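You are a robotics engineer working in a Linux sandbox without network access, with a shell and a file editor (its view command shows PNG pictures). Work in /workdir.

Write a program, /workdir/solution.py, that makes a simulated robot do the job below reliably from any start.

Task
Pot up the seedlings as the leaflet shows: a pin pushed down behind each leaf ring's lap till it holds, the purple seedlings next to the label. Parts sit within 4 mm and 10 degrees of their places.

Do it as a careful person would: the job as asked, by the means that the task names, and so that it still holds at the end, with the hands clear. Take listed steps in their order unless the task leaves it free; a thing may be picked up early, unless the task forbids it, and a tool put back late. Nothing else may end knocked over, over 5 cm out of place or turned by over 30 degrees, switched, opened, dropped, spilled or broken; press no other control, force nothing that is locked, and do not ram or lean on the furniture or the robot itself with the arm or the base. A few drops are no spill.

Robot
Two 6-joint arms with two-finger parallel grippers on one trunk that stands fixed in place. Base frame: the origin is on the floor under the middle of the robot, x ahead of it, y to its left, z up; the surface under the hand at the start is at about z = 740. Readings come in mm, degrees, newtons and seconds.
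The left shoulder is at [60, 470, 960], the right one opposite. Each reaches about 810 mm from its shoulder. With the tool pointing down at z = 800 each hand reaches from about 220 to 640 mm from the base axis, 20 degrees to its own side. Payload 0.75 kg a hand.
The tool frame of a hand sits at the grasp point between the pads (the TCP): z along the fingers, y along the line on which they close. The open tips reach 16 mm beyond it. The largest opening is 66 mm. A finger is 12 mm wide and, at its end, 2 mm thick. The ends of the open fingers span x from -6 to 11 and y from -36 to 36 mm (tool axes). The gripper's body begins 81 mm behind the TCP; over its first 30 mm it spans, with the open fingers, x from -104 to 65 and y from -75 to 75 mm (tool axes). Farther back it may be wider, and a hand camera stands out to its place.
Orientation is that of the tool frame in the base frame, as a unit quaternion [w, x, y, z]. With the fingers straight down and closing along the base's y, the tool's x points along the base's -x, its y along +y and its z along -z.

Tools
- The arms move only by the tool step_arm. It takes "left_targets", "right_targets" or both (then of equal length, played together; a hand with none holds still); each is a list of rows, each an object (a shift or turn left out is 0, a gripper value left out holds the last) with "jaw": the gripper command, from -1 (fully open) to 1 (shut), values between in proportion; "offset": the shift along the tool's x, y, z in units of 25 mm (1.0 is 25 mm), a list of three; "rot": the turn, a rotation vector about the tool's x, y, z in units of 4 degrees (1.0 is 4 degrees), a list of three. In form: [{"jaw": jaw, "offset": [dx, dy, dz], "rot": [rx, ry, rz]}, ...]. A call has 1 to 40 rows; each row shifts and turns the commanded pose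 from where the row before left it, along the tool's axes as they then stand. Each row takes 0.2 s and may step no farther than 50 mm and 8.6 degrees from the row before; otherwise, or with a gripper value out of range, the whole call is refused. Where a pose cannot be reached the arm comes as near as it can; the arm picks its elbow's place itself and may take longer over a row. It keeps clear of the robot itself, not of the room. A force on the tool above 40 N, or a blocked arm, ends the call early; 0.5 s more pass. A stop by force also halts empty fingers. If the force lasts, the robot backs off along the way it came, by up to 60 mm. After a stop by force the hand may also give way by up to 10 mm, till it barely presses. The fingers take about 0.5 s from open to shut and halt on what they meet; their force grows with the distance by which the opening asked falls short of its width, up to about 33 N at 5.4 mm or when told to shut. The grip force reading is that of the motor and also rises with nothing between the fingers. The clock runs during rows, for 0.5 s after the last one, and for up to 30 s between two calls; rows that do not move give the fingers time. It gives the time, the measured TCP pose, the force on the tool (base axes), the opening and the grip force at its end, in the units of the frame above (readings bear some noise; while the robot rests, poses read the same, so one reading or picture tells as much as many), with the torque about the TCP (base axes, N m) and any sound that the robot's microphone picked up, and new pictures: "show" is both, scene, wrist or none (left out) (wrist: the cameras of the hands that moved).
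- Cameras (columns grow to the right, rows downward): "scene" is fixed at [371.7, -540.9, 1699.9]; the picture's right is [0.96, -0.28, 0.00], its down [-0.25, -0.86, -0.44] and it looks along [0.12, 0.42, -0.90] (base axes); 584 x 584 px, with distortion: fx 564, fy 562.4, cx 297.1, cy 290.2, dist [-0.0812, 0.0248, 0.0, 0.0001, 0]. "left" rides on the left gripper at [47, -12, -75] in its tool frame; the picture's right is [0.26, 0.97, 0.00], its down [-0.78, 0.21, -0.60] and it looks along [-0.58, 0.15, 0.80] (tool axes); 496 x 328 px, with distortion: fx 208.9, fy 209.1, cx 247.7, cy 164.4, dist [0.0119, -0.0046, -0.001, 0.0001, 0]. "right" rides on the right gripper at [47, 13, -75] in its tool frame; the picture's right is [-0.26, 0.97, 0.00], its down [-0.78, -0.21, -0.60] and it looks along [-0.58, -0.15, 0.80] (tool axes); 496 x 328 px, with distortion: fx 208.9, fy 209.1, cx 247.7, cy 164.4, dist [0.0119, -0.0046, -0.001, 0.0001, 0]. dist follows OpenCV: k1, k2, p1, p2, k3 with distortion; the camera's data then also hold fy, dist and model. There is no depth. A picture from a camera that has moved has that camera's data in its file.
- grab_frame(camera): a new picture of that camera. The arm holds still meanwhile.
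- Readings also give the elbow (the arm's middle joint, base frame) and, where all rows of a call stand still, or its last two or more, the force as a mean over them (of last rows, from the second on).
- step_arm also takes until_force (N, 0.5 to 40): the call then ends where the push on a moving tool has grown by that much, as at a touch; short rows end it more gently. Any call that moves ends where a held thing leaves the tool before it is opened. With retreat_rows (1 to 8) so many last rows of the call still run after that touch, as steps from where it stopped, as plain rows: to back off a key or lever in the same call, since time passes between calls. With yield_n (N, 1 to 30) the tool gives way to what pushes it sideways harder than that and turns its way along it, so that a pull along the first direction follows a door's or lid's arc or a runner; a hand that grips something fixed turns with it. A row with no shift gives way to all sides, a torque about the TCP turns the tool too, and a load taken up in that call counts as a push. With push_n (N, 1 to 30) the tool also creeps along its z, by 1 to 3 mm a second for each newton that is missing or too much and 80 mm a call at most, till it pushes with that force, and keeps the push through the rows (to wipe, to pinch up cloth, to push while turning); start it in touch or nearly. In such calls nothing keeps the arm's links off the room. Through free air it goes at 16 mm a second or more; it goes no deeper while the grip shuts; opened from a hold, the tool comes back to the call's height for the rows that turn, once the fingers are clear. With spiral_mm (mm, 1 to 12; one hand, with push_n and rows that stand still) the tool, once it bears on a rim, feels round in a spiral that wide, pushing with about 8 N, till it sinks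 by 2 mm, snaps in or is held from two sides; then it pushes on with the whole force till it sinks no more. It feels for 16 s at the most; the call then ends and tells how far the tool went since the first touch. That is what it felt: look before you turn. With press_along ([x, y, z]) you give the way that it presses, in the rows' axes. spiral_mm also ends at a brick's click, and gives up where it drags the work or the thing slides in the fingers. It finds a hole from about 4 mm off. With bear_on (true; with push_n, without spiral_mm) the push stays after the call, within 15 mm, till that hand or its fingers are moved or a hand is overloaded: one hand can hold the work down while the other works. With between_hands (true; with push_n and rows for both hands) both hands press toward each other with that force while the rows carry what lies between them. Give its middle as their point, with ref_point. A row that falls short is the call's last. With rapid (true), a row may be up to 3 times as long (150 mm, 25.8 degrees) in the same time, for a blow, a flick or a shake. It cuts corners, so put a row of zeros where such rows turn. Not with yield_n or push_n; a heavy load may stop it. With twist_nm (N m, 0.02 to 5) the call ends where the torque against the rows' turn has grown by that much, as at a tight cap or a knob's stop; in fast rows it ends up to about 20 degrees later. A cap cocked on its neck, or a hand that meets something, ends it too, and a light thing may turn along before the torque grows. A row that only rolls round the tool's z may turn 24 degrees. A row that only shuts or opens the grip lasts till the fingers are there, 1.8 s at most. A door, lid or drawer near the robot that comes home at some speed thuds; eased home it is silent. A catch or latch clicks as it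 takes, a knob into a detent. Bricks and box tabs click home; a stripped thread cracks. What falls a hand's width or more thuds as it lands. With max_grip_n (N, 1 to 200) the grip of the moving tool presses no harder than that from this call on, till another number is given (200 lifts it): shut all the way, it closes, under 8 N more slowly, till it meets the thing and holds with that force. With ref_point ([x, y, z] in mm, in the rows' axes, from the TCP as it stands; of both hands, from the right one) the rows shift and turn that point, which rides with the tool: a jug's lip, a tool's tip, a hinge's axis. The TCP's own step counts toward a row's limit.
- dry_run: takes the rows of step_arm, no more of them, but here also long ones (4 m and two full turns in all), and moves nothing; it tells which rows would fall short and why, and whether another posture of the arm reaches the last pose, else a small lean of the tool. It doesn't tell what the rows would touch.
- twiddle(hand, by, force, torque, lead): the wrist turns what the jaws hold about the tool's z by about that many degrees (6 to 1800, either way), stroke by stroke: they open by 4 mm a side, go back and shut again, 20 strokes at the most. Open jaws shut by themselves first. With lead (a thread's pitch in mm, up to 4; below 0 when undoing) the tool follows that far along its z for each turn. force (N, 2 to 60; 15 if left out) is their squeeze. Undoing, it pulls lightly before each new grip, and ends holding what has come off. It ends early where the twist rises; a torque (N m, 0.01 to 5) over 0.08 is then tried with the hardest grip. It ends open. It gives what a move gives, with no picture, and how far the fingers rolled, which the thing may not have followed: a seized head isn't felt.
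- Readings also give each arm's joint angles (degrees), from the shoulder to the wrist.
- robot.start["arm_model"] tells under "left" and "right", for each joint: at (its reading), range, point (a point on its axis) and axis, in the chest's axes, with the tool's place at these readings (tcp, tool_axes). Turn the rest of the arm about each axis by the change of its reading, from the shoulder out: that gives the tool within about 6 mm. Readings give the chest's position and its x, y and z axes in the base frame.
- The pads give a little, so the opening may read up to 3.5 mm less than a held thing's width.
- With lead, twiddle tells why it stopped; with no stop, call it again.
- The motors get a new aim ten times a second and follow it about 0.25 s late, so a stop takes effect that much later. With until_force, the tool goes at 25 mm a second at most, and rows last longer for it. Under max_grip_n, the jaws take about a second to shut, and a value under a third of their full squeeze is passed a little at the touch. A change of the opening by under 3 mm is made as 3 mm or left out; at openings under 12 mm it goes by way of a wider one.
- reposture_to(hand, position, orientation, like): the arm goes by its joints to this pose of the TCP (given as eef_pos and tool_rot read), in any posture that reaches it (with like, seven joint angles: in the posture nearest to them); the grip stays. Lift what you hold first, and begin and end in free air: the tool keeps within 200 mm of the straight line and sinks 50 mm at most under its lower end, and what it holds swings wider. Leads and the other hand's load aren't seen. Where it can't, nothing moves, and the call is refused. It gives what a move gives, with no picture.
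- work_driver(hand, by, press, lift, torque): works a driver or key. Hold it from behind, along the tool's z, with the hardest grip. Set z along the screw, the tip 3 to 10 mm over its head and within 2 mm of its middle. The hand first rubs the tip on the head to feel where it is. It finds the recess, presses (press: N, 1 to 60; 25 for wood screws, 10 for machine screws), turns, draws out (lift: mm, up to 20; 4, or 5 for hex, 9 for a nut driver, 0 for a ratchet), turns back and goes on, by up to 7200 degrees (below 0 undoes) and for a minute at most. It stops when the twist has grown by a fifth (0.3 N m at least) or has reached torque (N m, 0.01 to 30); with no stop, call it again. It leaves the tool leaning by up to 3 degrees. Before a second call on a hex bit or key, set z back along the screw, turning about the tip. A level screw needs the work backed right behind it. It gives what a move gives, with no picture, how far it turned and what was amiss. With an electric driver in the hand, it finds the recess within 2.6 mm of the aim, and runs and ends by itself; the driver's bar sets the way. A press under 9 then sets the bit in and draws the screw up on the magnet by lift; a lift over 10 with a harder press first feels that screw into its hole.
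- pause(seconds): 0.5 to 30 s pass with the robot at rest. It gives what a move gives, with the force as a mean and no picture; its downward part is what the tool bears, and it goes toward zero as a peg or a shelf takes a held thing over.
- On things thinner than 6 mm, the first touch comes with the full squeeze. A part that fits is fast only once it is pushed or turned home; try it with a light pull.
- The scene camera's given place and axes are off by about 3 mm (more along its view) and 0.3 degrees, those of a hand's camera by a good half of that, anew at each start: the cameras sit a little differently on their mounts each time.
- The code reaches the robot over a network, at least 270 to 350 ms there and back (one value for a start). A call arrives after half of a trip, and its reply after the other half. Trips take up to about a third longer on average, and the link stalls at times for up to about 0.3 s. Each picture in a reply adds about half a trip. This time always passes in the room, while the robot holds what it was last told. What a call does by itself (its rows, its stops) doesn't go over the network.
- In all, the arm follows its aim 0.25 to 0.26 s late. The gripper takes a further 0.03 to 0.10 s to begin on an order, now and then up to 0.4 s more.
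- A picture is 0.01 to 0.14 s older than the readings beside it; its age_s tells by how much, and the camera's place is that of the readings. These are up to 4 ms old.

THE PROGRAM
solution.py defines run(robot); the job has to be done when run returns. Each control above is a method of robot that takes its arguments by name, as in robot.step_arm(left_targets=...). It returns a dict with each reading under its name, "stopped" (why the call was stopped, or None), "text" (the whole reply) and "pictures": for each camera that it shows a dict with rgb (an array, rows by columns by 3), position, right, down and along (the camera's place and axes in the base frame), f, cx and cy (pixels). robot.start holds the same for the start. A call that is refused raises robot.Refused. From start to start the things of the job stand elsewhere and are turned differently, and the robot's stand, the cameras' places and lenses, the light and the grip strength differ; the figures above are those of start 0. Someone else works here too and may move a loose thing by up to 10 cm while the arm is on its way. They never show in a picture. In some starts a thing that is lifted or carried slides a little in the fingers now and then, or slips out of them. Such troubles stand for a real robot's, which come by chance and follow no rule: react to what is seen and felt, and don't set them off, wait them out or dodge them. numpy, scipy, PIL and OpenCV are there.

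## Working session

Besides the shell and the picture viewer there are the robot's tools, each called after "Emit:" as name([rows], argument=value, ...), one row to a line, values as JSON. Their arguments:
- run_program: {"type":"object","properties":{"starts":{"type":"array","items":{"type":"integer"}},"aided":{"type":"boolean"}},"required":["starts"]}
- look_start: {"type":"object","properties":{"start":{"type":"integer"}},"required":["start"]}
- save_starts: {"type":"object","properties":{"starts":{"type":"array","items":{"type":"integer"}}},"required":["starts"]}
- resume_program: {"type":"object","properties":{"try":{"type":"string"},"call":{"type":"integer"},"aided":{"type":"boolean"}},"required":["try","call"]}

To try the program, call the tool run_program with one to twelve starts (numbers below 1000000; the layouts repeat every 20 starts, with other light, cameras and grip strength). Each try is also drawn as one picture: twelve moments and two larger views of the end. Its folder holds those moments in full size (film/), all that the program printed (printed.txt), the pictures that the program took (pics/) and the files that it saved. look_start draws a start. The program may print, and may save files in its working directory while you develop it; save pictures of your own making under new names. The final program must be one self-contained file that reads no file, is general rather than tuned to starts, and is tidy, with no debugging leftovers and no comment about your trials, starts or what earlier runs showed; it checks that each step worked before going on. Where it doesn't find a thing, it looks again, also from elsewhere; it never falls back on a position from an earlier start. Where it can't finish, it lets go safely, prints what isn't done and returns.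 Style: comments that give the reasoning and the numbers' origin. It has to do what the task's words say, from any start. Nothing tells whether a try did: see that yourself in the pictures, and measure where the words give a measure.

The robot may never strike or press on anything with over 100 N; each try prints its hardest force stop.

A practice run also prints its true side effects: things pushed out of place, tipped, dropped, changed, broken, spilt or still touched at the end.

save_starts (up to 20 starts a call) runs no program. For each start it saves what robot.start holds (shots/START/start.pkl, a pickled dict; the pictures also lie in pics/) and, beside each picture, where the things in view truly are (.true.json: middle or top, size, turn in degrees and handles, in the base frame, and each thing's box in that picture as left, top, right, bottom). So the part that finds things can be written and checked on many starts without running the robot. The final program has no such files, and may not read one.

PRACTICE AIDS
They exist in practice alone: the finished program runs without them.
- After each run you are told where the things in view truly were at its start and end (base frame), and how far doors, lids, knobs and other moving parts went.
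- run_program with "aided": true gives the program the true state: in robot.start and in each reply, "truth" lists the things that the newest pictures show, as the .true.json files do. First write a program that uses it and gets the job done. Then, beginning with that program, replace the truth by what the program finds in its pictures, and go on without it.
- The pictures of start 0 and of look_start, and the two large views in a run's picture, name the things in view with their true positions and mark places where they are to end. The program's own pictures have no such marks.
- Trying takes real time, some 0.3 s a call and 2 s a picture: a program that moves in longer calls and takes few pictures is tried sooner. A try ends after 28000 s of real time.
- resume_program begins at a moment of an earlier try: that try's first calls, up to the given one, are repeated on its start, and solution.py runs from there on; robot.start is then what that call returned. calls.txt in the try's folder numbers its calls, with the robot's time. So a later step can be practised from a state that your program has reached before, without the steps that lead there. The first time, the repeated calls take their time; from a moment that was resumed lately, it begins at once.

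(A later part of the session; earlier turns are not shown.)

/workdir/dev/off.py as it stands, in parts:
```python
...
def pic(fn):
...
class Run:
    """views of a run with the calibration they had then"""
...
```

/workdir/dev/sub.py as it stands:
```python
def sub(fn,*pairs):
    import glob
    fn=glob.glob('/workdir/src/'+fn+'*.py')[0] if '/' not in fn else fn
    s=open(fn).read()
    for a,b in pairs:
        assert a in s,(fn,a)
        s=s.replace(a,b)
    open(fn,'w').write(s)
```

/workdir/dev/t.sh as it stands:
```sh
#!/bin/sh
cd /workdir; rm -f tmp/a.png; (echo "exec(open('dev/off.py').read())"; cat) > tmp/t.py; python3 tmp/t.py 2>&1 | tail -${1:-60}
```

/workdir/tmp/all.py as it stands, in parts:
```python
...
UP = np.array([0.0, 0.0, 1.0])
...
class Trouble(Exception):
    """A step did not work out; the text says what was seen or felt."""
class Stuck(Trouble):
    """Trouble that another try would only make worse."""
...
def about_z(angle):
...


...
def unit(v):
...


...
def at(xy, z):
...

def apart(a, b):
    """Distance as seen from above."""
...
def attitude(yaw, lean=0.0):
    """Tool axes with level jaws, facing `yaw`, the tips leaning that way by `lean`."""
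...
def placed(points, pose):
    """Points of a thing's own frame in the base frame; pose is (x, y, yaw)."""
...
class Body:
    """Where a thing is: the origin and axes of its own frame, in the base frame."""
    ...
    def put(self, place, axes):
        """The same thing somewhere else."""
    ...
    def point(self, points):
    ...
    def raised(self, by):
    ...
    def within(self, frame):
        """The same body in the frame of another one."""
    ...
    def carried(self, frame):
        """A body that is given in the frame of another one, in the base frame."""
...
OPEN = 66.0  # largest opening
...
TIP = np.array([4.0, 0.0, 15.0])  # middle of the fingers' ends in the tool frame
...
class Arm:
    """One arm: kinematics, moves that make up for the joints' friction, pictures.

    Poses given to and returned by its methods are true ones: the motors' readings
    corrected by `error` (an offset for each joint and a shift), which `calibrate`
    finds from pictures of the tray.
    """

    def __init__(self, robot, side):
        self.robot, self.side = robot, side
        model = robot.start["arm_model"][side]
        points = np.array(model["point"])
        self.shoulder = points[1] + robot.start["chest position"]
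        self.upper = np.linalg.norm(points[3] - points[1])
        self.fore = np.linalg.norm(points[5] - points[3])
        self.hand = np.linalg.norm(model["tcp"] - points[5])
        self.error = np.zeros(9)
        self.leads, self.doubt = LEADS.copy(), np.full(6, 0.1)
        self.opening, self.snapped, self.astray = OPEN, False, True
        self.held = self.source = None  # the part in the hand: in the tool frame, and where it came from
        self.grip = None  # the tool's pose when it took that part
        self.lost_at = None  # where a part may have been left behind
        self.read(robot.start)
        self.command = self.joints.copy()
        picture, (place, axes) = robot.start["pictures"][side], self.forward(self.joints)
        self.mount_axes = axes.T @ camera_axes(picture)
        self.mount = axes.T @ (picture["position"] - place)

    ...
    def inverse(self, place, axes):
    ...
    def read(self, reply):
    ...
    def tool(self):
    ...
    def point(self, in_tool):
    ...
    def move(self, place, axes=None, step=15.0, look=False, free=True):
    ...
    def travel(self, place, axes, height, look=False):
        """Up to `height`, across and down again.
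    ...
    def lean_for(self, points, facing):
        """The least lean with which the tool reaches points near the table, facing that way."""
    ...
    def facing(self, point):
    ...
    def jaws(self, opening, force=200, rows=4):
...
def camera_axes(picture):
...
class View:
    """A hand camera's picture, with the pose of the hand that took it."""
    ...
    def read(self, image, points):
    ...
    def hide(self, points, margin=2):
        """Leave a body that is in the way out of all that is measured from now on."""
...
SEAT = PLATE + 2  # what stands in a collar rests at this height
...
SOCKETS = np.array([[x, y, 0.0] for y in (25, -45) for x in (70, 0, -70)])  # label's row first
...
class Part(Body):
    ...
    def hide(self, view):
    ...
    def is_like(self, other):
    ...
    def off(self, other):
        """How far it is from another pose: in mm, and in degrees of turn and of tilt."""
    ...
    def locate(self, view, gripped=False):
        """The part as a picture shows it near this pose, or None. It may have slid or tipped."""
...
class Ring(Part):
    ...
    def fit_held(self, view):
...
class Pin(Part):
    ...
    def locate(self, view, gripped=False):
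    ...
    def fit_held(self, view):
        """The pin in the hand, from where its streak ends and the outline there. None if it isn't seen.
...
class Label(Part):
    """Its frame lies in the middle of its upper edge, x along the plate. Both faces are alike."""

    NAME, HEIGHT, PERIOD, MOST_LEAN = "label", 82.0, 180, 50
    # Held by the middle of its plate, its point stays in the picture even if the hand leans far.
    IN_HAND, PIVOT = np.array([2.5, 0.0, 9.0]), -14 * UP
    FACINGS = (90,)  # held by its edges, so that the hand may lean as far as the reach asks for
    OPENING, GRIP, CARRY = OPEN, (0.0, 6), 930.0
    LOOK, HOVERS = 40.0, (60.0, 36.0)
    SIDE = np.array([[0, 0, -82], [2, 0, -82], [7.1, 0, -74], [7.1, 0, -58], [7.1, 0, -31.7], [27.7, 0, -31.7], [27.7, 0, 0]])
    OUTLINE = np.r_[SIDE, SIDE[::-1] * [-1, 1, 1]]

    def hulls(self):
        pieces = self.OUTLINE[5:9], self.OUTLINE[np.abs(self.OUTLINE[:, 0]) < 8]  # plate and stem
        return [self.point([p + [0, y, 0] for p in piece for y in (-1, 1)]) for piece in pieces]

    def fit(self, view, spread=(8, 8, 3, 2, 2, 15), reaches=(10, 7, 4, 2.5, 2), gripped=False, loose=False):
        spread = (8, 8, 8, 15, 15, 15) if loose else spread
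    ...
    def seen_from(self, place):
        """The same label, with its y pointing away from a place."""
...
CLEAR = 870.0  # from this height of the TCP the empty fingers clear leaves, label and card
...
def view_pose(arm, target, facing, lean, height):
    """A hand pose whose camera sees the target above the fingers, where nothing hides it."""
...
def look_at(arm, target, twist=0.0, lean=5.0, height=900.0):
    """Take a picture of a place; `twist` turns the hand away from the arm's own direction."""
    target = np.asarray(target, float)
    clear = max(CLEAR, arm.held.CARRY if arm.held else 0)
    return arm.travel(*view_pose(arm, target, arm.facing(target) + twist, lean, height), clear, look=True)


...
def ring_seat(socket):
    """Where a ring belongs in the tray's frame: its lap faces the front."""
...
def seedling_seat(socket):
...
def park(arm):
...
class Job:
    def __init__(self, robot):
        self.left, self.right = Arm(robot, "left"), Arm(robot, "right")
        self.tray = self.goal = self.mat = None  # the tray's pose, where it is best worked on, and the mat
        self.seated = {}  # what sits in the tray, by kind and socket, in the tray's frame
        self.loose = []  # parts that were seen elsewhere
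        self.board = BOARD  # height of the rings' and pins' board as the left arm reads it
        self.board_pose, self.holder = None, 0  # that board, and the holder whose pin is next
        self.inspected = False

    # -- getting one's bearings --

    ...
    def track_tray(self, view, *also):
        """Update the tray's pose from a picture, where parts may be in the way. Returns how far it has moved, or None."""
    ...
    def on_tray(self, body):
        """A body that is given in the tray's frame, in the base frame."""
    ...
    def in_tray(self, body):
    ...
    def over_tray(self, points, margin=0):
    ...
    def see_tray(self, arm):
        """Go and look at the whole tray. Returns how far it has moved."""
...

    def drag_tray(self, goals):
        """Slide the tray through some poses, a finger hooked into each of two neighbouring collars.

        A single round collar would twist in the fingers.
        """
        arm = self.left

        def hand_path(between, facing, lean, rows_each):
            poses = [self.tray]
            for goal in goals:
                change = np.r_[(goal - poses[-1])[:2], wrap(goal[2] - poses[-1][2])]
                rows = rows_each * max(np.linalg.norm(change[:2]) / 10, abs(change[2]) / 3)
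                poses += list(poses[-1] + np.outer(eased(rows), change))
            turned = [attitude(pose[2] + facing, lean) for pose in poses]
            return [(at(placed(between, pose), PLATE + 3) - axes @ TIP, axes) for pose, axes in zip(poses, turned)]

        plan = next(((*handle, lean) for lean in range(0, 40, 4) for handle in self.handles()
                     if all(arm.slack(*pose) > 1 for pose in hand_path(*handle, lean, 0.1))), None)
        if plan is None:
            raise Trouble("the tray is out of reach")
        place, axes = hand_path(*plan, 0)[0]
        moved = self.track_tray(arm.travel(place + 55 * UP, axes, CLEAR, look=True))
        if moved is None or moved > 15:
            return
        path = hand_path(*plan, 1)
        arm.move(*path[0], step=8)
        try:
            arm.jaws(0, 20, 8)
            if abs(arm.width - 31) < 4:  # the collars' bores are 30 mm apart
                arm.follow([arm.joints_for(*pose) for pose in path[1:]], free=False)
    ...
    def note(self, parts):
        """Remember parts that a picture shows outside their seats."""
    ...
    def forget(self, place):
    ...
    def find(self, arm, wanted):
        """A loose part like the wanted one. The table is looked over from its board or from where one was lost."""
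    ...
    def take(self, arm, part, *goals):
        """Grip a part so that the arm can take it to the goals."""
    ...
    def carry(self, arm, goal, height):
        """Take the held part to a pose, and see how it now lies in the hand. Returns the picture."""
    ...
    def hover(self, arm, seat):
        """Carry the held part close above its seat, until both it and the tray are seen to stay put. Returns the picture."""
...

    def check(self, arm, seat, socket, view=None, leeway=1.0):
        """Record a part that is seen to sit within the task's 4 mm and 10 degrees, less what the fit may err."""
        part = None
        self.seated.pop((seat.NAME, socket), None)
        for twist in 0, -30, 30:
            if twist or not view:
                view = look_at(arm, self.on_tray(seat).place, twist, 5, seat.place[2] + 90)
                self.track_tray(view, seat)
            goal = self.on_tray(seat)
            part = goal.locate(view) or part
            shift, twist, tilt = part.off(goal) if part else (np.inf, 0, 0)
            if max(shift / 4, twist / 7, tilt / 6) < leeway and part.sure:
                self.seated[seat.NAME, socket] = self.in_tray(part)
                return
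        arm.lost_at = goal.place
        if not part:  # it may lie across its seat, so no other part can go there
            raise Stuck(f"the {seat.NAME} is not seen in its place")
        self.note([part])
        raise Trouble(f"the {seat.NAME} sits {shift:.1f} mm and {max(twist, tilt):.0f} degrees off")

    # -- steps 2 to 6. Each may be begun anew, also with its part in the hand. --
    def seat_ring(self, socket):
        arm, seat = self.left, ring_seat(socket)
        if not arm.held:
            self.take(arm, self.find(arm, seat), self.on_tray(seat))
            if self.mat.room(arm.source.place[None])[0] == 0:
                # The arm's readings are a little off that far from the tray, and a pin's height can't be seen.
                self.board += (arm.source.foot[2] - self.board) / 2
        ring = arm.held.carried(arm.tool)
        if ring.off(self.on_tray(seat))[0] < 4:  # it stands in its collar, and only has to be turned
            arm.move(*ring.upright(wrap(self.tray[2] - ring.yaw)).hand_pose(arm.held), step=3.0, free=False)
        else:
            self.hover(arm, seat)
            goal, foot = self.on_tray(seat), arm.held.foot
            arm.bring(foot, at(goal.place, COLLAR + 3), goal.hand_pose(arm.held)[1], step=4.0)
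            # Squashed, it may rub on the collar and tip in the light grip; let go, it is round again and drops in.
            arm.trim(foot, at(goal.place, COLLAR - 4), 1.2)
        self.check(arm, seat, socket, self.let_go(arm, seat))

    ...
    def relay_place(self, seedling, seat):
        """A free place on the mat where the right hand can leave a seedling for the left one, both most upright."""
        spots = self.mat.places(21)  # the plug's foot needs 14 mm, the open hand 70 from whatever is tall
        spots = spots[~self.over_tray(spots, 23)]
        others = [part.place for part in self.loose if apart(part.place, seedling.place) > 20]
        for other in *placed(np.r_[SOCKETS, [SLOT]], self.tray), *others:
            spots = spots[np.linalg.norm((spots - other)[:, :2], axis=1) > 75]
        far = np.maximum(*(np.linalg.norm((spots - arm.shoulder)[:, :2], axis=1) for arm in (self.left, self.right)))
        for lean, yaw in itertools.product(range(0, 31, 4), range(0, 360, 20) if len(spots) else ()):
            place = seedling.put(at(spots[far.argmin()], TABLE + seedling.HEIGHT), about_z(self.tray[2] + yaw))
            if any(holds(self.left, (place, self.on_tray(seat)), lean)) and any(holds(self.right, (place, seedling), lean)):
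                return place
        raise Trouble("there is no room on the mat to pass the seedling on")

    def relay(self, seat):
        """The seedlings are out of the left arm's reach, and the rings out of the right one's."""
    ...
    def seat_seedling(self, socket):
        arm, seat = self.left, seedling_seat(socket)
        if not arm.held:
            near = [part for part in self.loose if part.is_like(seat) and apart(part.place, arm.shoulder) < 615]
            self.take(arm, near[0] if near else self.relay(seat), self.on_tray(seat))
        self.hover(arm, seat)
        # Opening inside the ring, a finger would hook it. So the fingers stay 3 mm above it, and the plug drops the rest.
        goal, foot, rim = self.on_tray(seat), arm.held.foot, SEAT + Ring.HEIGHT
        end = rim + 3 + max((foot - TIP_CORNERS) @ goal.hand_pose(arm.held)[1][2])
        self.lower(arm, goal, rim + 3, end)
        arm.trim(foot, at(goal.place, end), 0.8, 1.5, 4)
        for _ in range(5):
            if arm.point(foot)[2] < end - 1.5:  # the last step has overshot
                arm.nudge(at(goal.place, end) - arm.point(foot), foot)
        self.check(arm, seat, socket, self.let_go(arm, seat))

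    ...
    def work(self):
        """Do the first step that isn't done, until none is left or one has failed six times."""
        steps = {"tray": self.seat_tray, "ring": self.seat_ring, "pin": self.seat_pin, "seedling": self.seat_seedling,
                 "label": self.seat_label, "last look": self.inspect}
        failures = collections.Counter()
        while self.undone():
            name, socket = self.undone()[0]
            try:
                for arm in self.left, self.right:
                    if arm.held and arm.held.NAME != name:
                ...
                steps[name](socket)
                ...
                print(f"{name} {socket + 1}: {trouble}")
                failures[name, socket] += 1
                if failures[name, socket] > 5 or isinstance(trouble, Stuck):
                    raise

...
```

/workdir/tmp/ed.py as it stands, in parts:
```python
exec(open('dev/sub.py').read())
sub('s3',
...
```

Emit:
resume_program(try="053_start50", call=357)

```text
start 50: the program ran to its end; ended at 882 s after 0 calls; force stops 0; side effects: none; picture: runs/056_start50/film.png
truly, at the start (base frame, mm): black potting tray middle [408.0, 19.0, 757.0], turned -91.0 degrees; rolled leaf ring middle [282.0, 391.0, 765.0], turned -81.0 degrees; green plug seedling middle [281.0, -239.0, 789.0], turned -83.0 degrees; rolled leaf ring middle [274.0, 316.0, 765.0], turned -136.0 degrees; green plug seedling middle [405.0, -304.0, 789.0], turned -83.0 degrees; rolled leaf ring middle [365.0, 380.0, 765.0], turned -36.0 degrees; green plug seedling middle [287.0, -411.0, 789.0], turned -171.0 degrees; rolled leaf ring middle [356.0, 305.0, 765.0], turned -91.0 degrees; purple plug seedling middle [395.0, -225.0, 789.0],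 turned -83.0 degrees; rolled leaf ring middle [447.0, 374.0, 765.0], turned -116.0 degrees; purple plug seedling middle [291.0, -319.0, 789.0], turned -83.0 degrees; rolled leaf ring middle [438.0, 294.0, 765.0], turned -61.0 degrees; purple plug seedling middle [415.0, -384.0, 789.0], turned -83.0 degrees; yellow row label middle [493.0, -273.0, 789.0], turned -83.0 degrees; palm rib pin middle [268.0, 237.0, 768.0], turned 174.0 degrees; palm rib pin middle [311.0, 232.0, 768.0], turned 174.0 degrees
truly, at the end (base frame, mm): black potting tray middle [340.0, 26.0, 757.0], turned -179.0 degrees; rolled leaf ring middle [340.0, 73.0, 771.0], turned 179.0 degrees; green plug seedling middle [281.0, -239.0, 789.0], turned -83.0 degrees; rolled leaf ring middle [409.0, 74.0, 771.0], turned -178.0 degrees; green plug seedling middle [405.0, -304.0, 789.0], turned -83.0 degrees; rolled leaf ring middle [409.0, 5.0, 771.0], turned 180.0 degrees; green plug seedling middle [287.0, -411.0, 789.0], turned -171.0 degrees; rolled leaf ring middle [271.0, 2.0, 771.0], turned -179.0 degrees; purple plug seedling middle [395.0, -225.0, 789.0], turned -83.0 degrees; rolled leaf ring middle [269.0, 72.0, 771.0], turned -179.0 degrees; purple plug seedling middle [291.0, -319.0, 789.0], turned -83.0 degrees; rolled leaf ring middle [340.0, 3.0, 771.0], turned 180.0 degrees; purple plug seedling middle [222.0, -83.0, 781.0], turned -179.0 degrees; yellow row label middle [493.0, -273.0, 789.0], turned -83.0 degrees; palm rib pin middle [270.0, 21.0, 786.0], turned -130.0 degrees; palm rib pin middle [340.0, 21.0, 786.0], turned -137.0 degrees
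["left hand out of reach, approached as far as the arm can: row 6 (row 6: the arm would meet the robot's body; short by 3.0 mm and 0.0 degrees)"]
```

```bash
cd /workdir && python3 - <<'E'
exec(open('dev/sub.py').read())
sub('s8',("""    return arm.travel(*view_pose(arm, target, arm.facing(target) + twist, lean, height), clear, look=True)
""","""    view = arm.travel(*view_pose(arm, target, arm.facing(target) + twist, lean, height), clear, look=True)
    if arm.held:
        arm.held.carried(view.tool).hide(view)
    return view
"""),
("""        self.inspected = False

""","""        self.failures = collections.Counter()  # of each step
        self.inspected = False

"""),
("""    def drag_tray(self, goals):
""","""    def pull_tray(self):
        \"\"\"Draw a tray that is too far off toward the mat's middle, the shut fingers hooked into its nearest collar.\"\"\"
        arm, way = self.left, unit(at(self.mat.middle, 0) - at(self.tray, 0))
        empty = [place for socket, place in enumerate(placed(SOCKETS, self.tray)) if ("ring", socket) not in self.seated]
        collar = at(min(empty, key=lambda place: apart(place, arm.shoulder)), SEAT + 4)
        lean = arm.lean_for(collar, arm.facing(collar))
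        if lean > 45:  # the gripper's body would come down on the tray
            raise Trouble("the tray is out of reach")
        axes = attitude(arm.facing(collar), lean)
        arm.travel(collar + 40 * UP - axes @ TIP, axes, CLEAR)
        try:
            arm.jaws(0)
            for shift in 0 * way, 80 * way, 70 * way, 70 * way + 40 * UP:  # it leaves the collar's wall before it rises
                arm.move(collar + shift - axes @ TIP, axes, 8, free=False)
        finally:
            arm.opening = OPEN

    def drag_tray(self, goals):
"""),
("""        if plan is None:
            raise Trouble("the tray is out of reach")
""","""        if plan is None:
            self.pull_tray()
            return
"""))
sub('s9',("""    def check(self, arm, seat, socket, view=None, leeway=1.0):
        \"\"\"Record a part that is seen to sit within the task's 4 mm and 10 degrees, less what the fit may err.\"\"\"
""","""    def examine(self, arm, seat, socket, view=None, leeway=1.0):
        \"\"\"The part that is seen at a seat, or None. It counts as seated within the task's 4 mm and 10 degrees,
        less what the fit may err, and else as loose.
        \"\"\"
"""),
("""                self.seated[seat.NAME, socket] = self.in_tray(part)
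                return
        arm.lost_at = goal.place
        if not part:  # it may lie across its seat, so no other part can go there
            raise Stuck(f"the {seat.NAME} is not seen in its place")
        self.note([part])
        raise Trouble(f"the {seat.NAME} sits {shift:.1f} mm and {max(twist, tilt):.0f} degrees off")
""","""                self.seated[seat.NAME, socket], arm.lost_at = self.in_tray(part), None
                self.forget(part.place)
                return part
        if part:
            arm.lost_at = part.place
            self.note([part])
        return part

    def check(self, arm, seat, socket, view=None, leeway=1.0):
        part = self.examine(arm, seat, socket, view, leeway)
        if not part:  # it may lie across its seat, so no other part can go there
            raise Stuck(f"the {seat.NAME} is not seen in its place")
        if (seat.NAME, socket) not in self.seated:
            shift, *angles = part.off(self.on_tray(seat))
            raise Trouble(f"the {seat.NAME} sits {shift:.1f} mm and {max(angles):.0f} degrees off")

    def dropped_in(self, arm, seat, socket):
        \"\"\"Whether a part that has left the hand too early has landed in its seat, where no second one must go.\"\"\"
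        if self.failures[seat.NAME, socket] and not arm.held:
            self.examine(arm, seat, socket)
        return (seat.NAME, socket) in self.seated
"""),
("""        arm, seat = self.left, ring_seat(socket)
        if not arm.held:
""","""        arm, seat = self.left, ring_seat(socket)
        if self.dropped_in(arm, seat, socket):
            return
        if not arm.held:
"""),
("""        arm, seat = self.left, seedling_seat(socket)
        if not arm.held:
            near = [part for part in self.loose if part.is_like(seat) and apart(part.place, arm.shoulder) < 615]
            self.take(arm, near[0] if near else self.relay(seat), self.on_tray(seat))
""","""        arm, seat = self.left, seedling_seat(socket)
        if self.dropped_in(arm, seat, socket):
            return
        if not arm.held:
            near = [part for part in self.loose if part.is_like(seat) and apart(part.place, arm.shoulder) < 615]
            self.take(arm, near[-1] if near else self.relay(seat), self.on_tray(seat))
"""),
("""        spots = spots[~self.over_tray(spots, 23)]
""","""        spots = spots[~self.over_tray(spots, 23) & (spots[:, 0] > 250)]  # nearer, the arm would meet the trunk
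"""),
("""        failures = collections.Counter()
""",""),
("""                failures[name, socket] += 1
                if failures[name, socket] > 5""","""                self.failures[name, socket] += 1
                if self.failures[name, socket] > 5"""),
("""        if not arm.held:
            park(self.left)
            self.see_tray(arm)
            self.take(arm, self.find(arm, seat).seen_from(arm.shoulder), self.on_tray(seat))
        self.hover(arm, seat)
""","""        if self.dropped_in(arm, seat, socket):
            return
        if not arm.held:
            park(self.left)
            self.see_tray(arm)
            self.take(arm, self.find(arm, seat).seen_from(arm.shoulder), self.on_tray(seat))
        # Past the label the tray shows well enough to tell whether it has been moved, but not to place it better.
        tray, view = self.tray, self.carry(arm, self.on_tray(seat).raised(60), Label.CARRY)
        if (self.track_tray(view) or 0) > 10:
            raise Trouble("the tray has been moved")
        self.tray = tray
"""))
sub('s7',("    LOOK, HOVERS = 40.0, (60.0, 36.0)\n","    LOOK = 40.0\n"))
E
dev/t.sh 30 <<'E'
R=Run('053_start54')
ims=[]
for d,n,sock in (('054',29,1),('055',43,2)):
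    v0=R[n];arm=v0.arm
    tray=np.array([430.8,108.6,-179.5] if n==29 else [429.2,108.9,-179.2])
    goal=ring_seat(sock).carried(Body(at(tray,0),about_z(tray[2])))
    held=goal.put(v0.tool.point([4,0,0]),goal.axes).fit_held(v0).within(v0.tool)
    for f,w in zip(sorted(glob.glob(f'/workdir/runs/{d}_*/pics/*left.png'))[-4:-1],(35,38.9,38.9)):
        p=pic(f[:-4]);ax=camera_axes(p)@arm.mount_axes.T
        m0=Arm(R.robot,'left').mount
        arm.joints=arm.inverse(p['position']-ax@m0,ax);arm.width=w;arm.reply={'pictures':{'left':p}}
        v=View(arm);r=held.carried(v.tool).locate(v,gripped=True)
        print(d,w,r and ((r.foot-goal.foot)@v.tool.axes,round(r.tilt,1),r.match.share,len(r.match.curves)),(held.carried(v.tool).foot-goal.foot)@v.tool.axes)
E
```

```text
054 35 (array([-1.83, -0.12, -5.47]), 10.8, np.float64(0.9634146341463414), 3) [ 0.49 -0.56 -3.24]
054 38.9 (array([-1.01, -0.53, -4.68]), 12.0, np.float64(0.935064935064935), 2) [ 0.39 -0.61 -3.25]
054 38.9 (array([ 1.21, -0.57, -0.69]), 0.7, np.float64(0.9390243902439024), 3) [ 0.39 -0.62 -3.25]
055 35 (array([-0.87, -0.18, -4.36]), 7.9, np.float64(0.974025974025974), 3) [ 0.29 -0.31 -3.31]
055 38.9 (array([-0.41,  0.12, -0.36]), 0.5, np.float64(0.9605263157894737), 3) [ 0.74 -0.64 -3.26]
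055 38.9 (array([-0.3 , -0.  , -0.53]), 0.5, np.float64(0.9473684210526315), 3) [ 0.73 -0.64 -3.26]
```

```bash
cd /workdir && wc -l src/*.py && cat src/s8_job.py
```

```text
  162 src/s1_base.py
  335 src/s2_arm.py
  262 src/s3_view.py
  162 src/s4_tray.py
  143 src/s5_ring.py
   67 src/s6_pin.py
  143 src/s7_plant.py
  240 src/s8_job.py
  381 src/s9_steps.py
 1895 total
# ---------------------------------------------------------------------------
# The job
# ---------------------------------------------------------------------------
CLEAR = 870.0  # from this height of the TCP the empty fingers clear leaves, label and card
WORK_YAW = -180.0  # the tray's label side toward the right arm, its front toward the left


def view_pose(arm, target, facing, lean, height):
    """A hand pose whose camera sees the target above the fingers, where nothing hides it."""
    axes = attitude(facing, lean)
    eye_height = height + (axes @ arm.mount)[2]
    eye = at(target - heading(facing) * (eye_height - target[2]) * np.tan(np.radians(lean + 16)), eye_height)
    return arm.within_reach(eye - axes @ arm.mount, axes), axes


def look_at(arm, target, twist=0.0, lean=5.0, height=900.0):
    """Take a picture of a place; `twist` turns the hand away from the arm's own direction."""
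    target = np.asarray(target, float)
    clear = max(CLEAR, arm.held.CARRY if arm.held else 0)
    view = arm.travel(*view_pose(arm, target, arm.facing(target) + twist, lean, height), clear, look=True)
    if arm.held:
        arm.held.carried(view.tool).hide(view)
    return view


def holds(arm, places, lean):
    """The ways to hold a part with that lean, in the hand's frame, that leave the arm room at all its places."""
    part = places[0]
    for facing in part.FACINGS:
        axes = attitude(facing, lean).T
        held = part.put(part.IN_HAND - axes @ part.PIVOT, axes)
        if all(arm.slack(*place.raised(up).hand_pose(held)) > 0 for place in places for up in (0, 50)):
            yield held


def plan_grip(arm, *places):
    """The most upright of those holds."""
    held = next((held for lean in range(0, places[0].MOST_LEAN + 1, 2) for held in holds(arm, places, lean)), None)
    if held is None:
        raise Trouble(f"the {places[0].NAME} is out of the {arm.side} arm's reach")
    return held


def ring_seat(socket):
    """Where a ring belongs in the tray's frame: its lap faces the front."""
    return Ring(SOCKETS[socket] + (SEAT + Ring.HEIGHT) * UP, np.eye(3))


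def seedling_seat(socket):
    return Seedling(SOCKETS[socket] + (SEAT + Seedling.HEIGHT) * UP, np.eye(3), "purple" if socket < 3 else "green", True)


def park(arm):
    arm.travel(arm.shoulder + [250, 0, 10], DOWN, 930)


class Job:
    def __init__(self, robot):
        self.left, self.right = Arm(robot, "left"), Arm(robot, "right")
        self.tray = self.goal = self.mat = None  # the tray's pose, where it is best worked on, and the mat
        self.seated = {}  # what sits in the tray, by kind and socket, in the tray's frame
        self.loose = []  # parts that were seen elsewhere
        self.board = BOARD  # height of the rings' and pins' board as the left arm reads it
        self.board_pose, self.holder = None, 0  # that board, and the holder whose pin is next
        self.failures = collections.Counter()  # of each step
        self.inspected = False

    # -- getting one's bearings --

    def find_tray(self, arm, yaw=None):
        """Look for the tray from high up, from one place after another."""
        middle = np.array([470.0, 40.0, PLATE]) if self.tray is None else at(self.tray, PLATE)
        for dx, dy, twist in (0, 0, 0), (0, 0, 40), (-70, 70, -40), (-70, -70, 0), (60, 70, 20), (60, -70, -20):
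            view = look_at(arm, middle + [dx, dy, 0], twist, 12, 970)
            fit = search_tray(view, yaw)
            if fit:
                return view, fit
        raise Trouble("the tray is not seen")

    def get_bearings(self, arm):
        """Calibrate an arm and its camera on the tray. Returns the pictures taken."""
        side = np.sign(arm.shoulder[1])
        for _ in range(3):
            view, fit = self.find_tray(arm)
            tray = fit.values[:3]
            # Each joint's offset shows only if the views differ in that joint.
            views = [view] + [look_at(arm, at(tray, PLATE), side * twist, lean, height) for twist, lean, height in (
                (-55, 15, 900), (-20, 30, 880), (0, 0, 870), (35, 15, 870), (75, 25, 900), (60, 0, 930))]
            boards = [look_at(arm, at(tray + [-40, side * reach, 0], PLATE), twist, 0, 960)
                      for reach, twist in ((200, 0), (330, 0))]
            calibrate_mount(arm, views + boards)
            for _ in range(2):  # the second round starts from better guesses
                sightings = []
                for view in views:
                    view.correct()
                    fit = fit_tray(view, tray, rough=True) or search_tray(view)
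                    if fit:
                        fit.values[2] = tray[2] + wrap(fit.values[2] - tray[2])
                        sightings.append((view, fit))
                        tray, misses = calibrate(arm, sightings)
            if len(sightings) >= 5 and np.sort(misses)[-2] < 6:
                self.tray = tray
                for view in views + boards:
                    view.correct()
                return views + boards
        raise Trouble(f"the {arm.side} camera's pictures of the tray do not agree")

    def track_tray(self, view, *also):
        """Update the tray's pose from a picture, where parts may be in the way. Returns how far it has moved, or None."""
        view, parts = copy.copy(view), [*map(self.on_tray, (*self.seated.values(), *also)), *self.loose]
        for hides_rims in True, False:  # the rings hide the collars, but their rims serve as well
            unhidden, view.free = view.free, view.free.copy()
            for part in parts:
                if isinstance(part, Ring) != hides_rims:
                    part.hide(view)
        rims = [Curve(ring.point(Ring.RIM), view.light, "line", 5, unhidden)
                for ring in self.seated.values() if isinstance(ring, Ring)]
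        fit = fit_tray(view, self.tray, marks=rims) or search_tray(view, self.tray[2])
        if not fit:
            return None
        before, self.tray = self.tray, fit.values[:3]
        return float(np.linalg.norm(corners(self.tray) - corners(before), axis=1).max())

    def on_tray(self, body):
        """A body that is given in the tray's frame, in the base frame."""
        return body.carried(Body(at(self.tray, 0), about_z(self.tray[2])))

    def in_tray(self, body):
        return body.within(Body(at(self.tray, 0), about_z(self.tray[2])))

    def over_tray(self, points, margin=0):
        return (np.abs(self.in_tray(Body(points, np.eye(3))).place)[..., :2] < TRAY_HALF + margin).all(-1)

    def see_tray(self, arm):
        """Go and look at the whole tray. Returns how far it has moved."""
        moved = self.track_tray(look_at(arm, at(self.tray, PLATE), 0, 10, 930))
        if moved is None:
            self.tray, moved = self.find_tray(arm, self.tray[2])[1].values[:3], np.inf
        return moved

    # -- step 1: the tray --

    def work_place(self):
        """Where on the mat the left hand reaches all collars, and the right one the slot, most upright."""
        middles, outline = self.mat.places(90), corners((0, 0, WORK_YAW))
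        edge = np.concatenate([np.linspace(a, b, 8) for a, b in zip(outline, np.roll(outline, 1, 0))])
        # Beside its near corner on the right, a seedling must have room to be passed from hand to hand.
        passing = placed([90, TRAY_HALF[1] + 24, 0], (0, 0, WORK_YAW))
        middles = middles[(self.mat.room(middles[:, None] + edge).min(1) > 10) & (self.mat.room(middles + passing) > 36)]
        if not len(middles):
            raise Trouble("there is no room for the tray on the mat")
        sockets = middles[:, None] + placed(SOCKETS, (0, 0, WORK_YAW))
        left = self.left.lean_for(sockets, self.left.facing(middles.mean(0))).max(1)
        right = self.right.lean_for(middles + placed(SLOT, (0, 0, WORK_YAW)), WORK_YAW + 270)
        # Pins want an upright hand more than the label does.
        effort = np.maximum(left, (right - 12) / 2) + 0.01 * middles[:, 0]
        return np.r_[middles[effort.argmin(), :2], WORK_YAW]

    def handles(self):
        """The places between two empty collars, and the hand's facings there, in the tray's frame."""
        return [((SOCKETS[a] + SOCKETS[b]) / 2, bearing(SOCKETS[a] - SOCKETS[b]) + side)
                for a, b in ((1, 4), (4, 5), (1, 2), (3, 4), (0, 1), (2, 5)) for side in (90, -90)
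                if ("ring", a) not in self.seated and ("ring", b) not in self.seated]

    def tray_within(self, leeway):
        """Whether the tray is near enough to its work place, or can't be dragged any more."""
        return self.goal is not None and (not self.handles() or max(
            apart(self.goal, self.tray) / 16, abs(wrap(self.goal[2] - self.tray[2])) / 7) < leeway)

    def pull_tray(self):
        """Draw a tray that is too far off toward the mat's middle, the shut fingers hooked into its nearest collar."""
        arm, way = self.left, unit(at(self.mat.middle, 0) - at(self.tray, 0))
        empty = [place for socket, place in enumerate(placed(SOCKETS, self.tray)) if ("ring", socket) not in self.seated]
        collar = at(min(empty, key=lambda place: apart(place, arm.shoulder)), SEAT + 4)
        lean = arm.lean_for(collar, arm.facing(collar))
        if lean > 45:  # the gripper's body would come down on the tray
            raise Trouble("the tray is out of reach")
        axes = attitude(arm.facing(collar), lean)
        arm.travel(collar + 40 * UP - axes @ TIP, axes, CLEAR)
        try:
            arm.jaws(0)
            for shift in 0 * way, 80 * way, 70 * way, 70 * way + 40 * UP:  # it leaves the collar's wall before it rises
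                arm.move(collar + shift - axes @ TIP, axes, 8, free=False)
        finally:
            arm.opening = OPEN

    def drag_tray(self, goals):
        """Slide the tray through some poses, a finger hooked into each of two neighbouring collars.

        A single round collar would twist in the fingers.
        """
        arm = self.left

        def hand_path(between, facing, lean, rows_each):
            poses = [self.tray]
            for goal in goals:
                change = np.r_[(goal - poses[-1])[:2], wrap(goal[2] - poses[-1][2])]
                rows = rows_each * max(np.linalg.norm(change[:2]) / 10, abs(change[2]) / 3)
                poses += list(poses[-1] + np.outer(eased(rows), change))
            turned = [attitude(pose[2] + facing, lean) for pose in poses]
            return [(at(placed(between, pose), PLATE + 3) - axes @ TIP, axes) for pose, axes in zip(poses, turned)]

        plan = next(((*handle, lean) for lean in range(0, 40, 4) for handle in self.handles()
                     if all(arm.slack(*pose) > 1 for pose in hand_path(*handle, lean, 0.1))), None)
        if plan is None:
            self.pull_tray()
            return
        place, axes = hand_path(*plan, 0)[0]
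        moved = self.track_tray(arm.travel(place + 55 * UP, axes, CLEAR, look=True))
        if moved is None or moved > 15:
            return
        path = hand_path(*plan, 1)
        arm.move(*path[0], step=8)
        try:
            arm.jaws(0, 20, 8)
            if abs(arm.width - 31) < 4:  # the collars' bores are 30 mm apart
                arm.follow([arm.joints_for(*pose) for pose in path[1:]], free=False)
                self.tray = goals[-1]
        finally:
            arm.jaws(OPEN)

    def seat_tray(self, _):
        """Bring the tray within reach. It is turned where the mat has most room."""
        if self.mat:
            self.see_tray(self.left)
        else:
            views = self.get_bearings(self.right)
            park(self.right)
            self.mat = Mat(self.get_bearings(self.left) + views, self.tray)
        goal = self.goal = self.work_place()
        roomy = self.mat.places(min(self.mat.room_map.max() - 3, np.hypot(*TRAY_HALF) + 18))
        middle = roomy[np.linalg.norm(roomy[:, :2] - goal[:2], axis=1).argmin(), :2]
        for _ in range(8):
            if self.tray_within(1):
                return
            twist = abs(wrap(goal[2] - self.tray[2]))
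            self.drag_tray([goal] if twist < 15 else [np.r_[middle, self.tray[2]], np.r_[middle, goal[2]]])
            self.see_tray(self.left)
        raise Trouble("the tray does not follow the hand")
```

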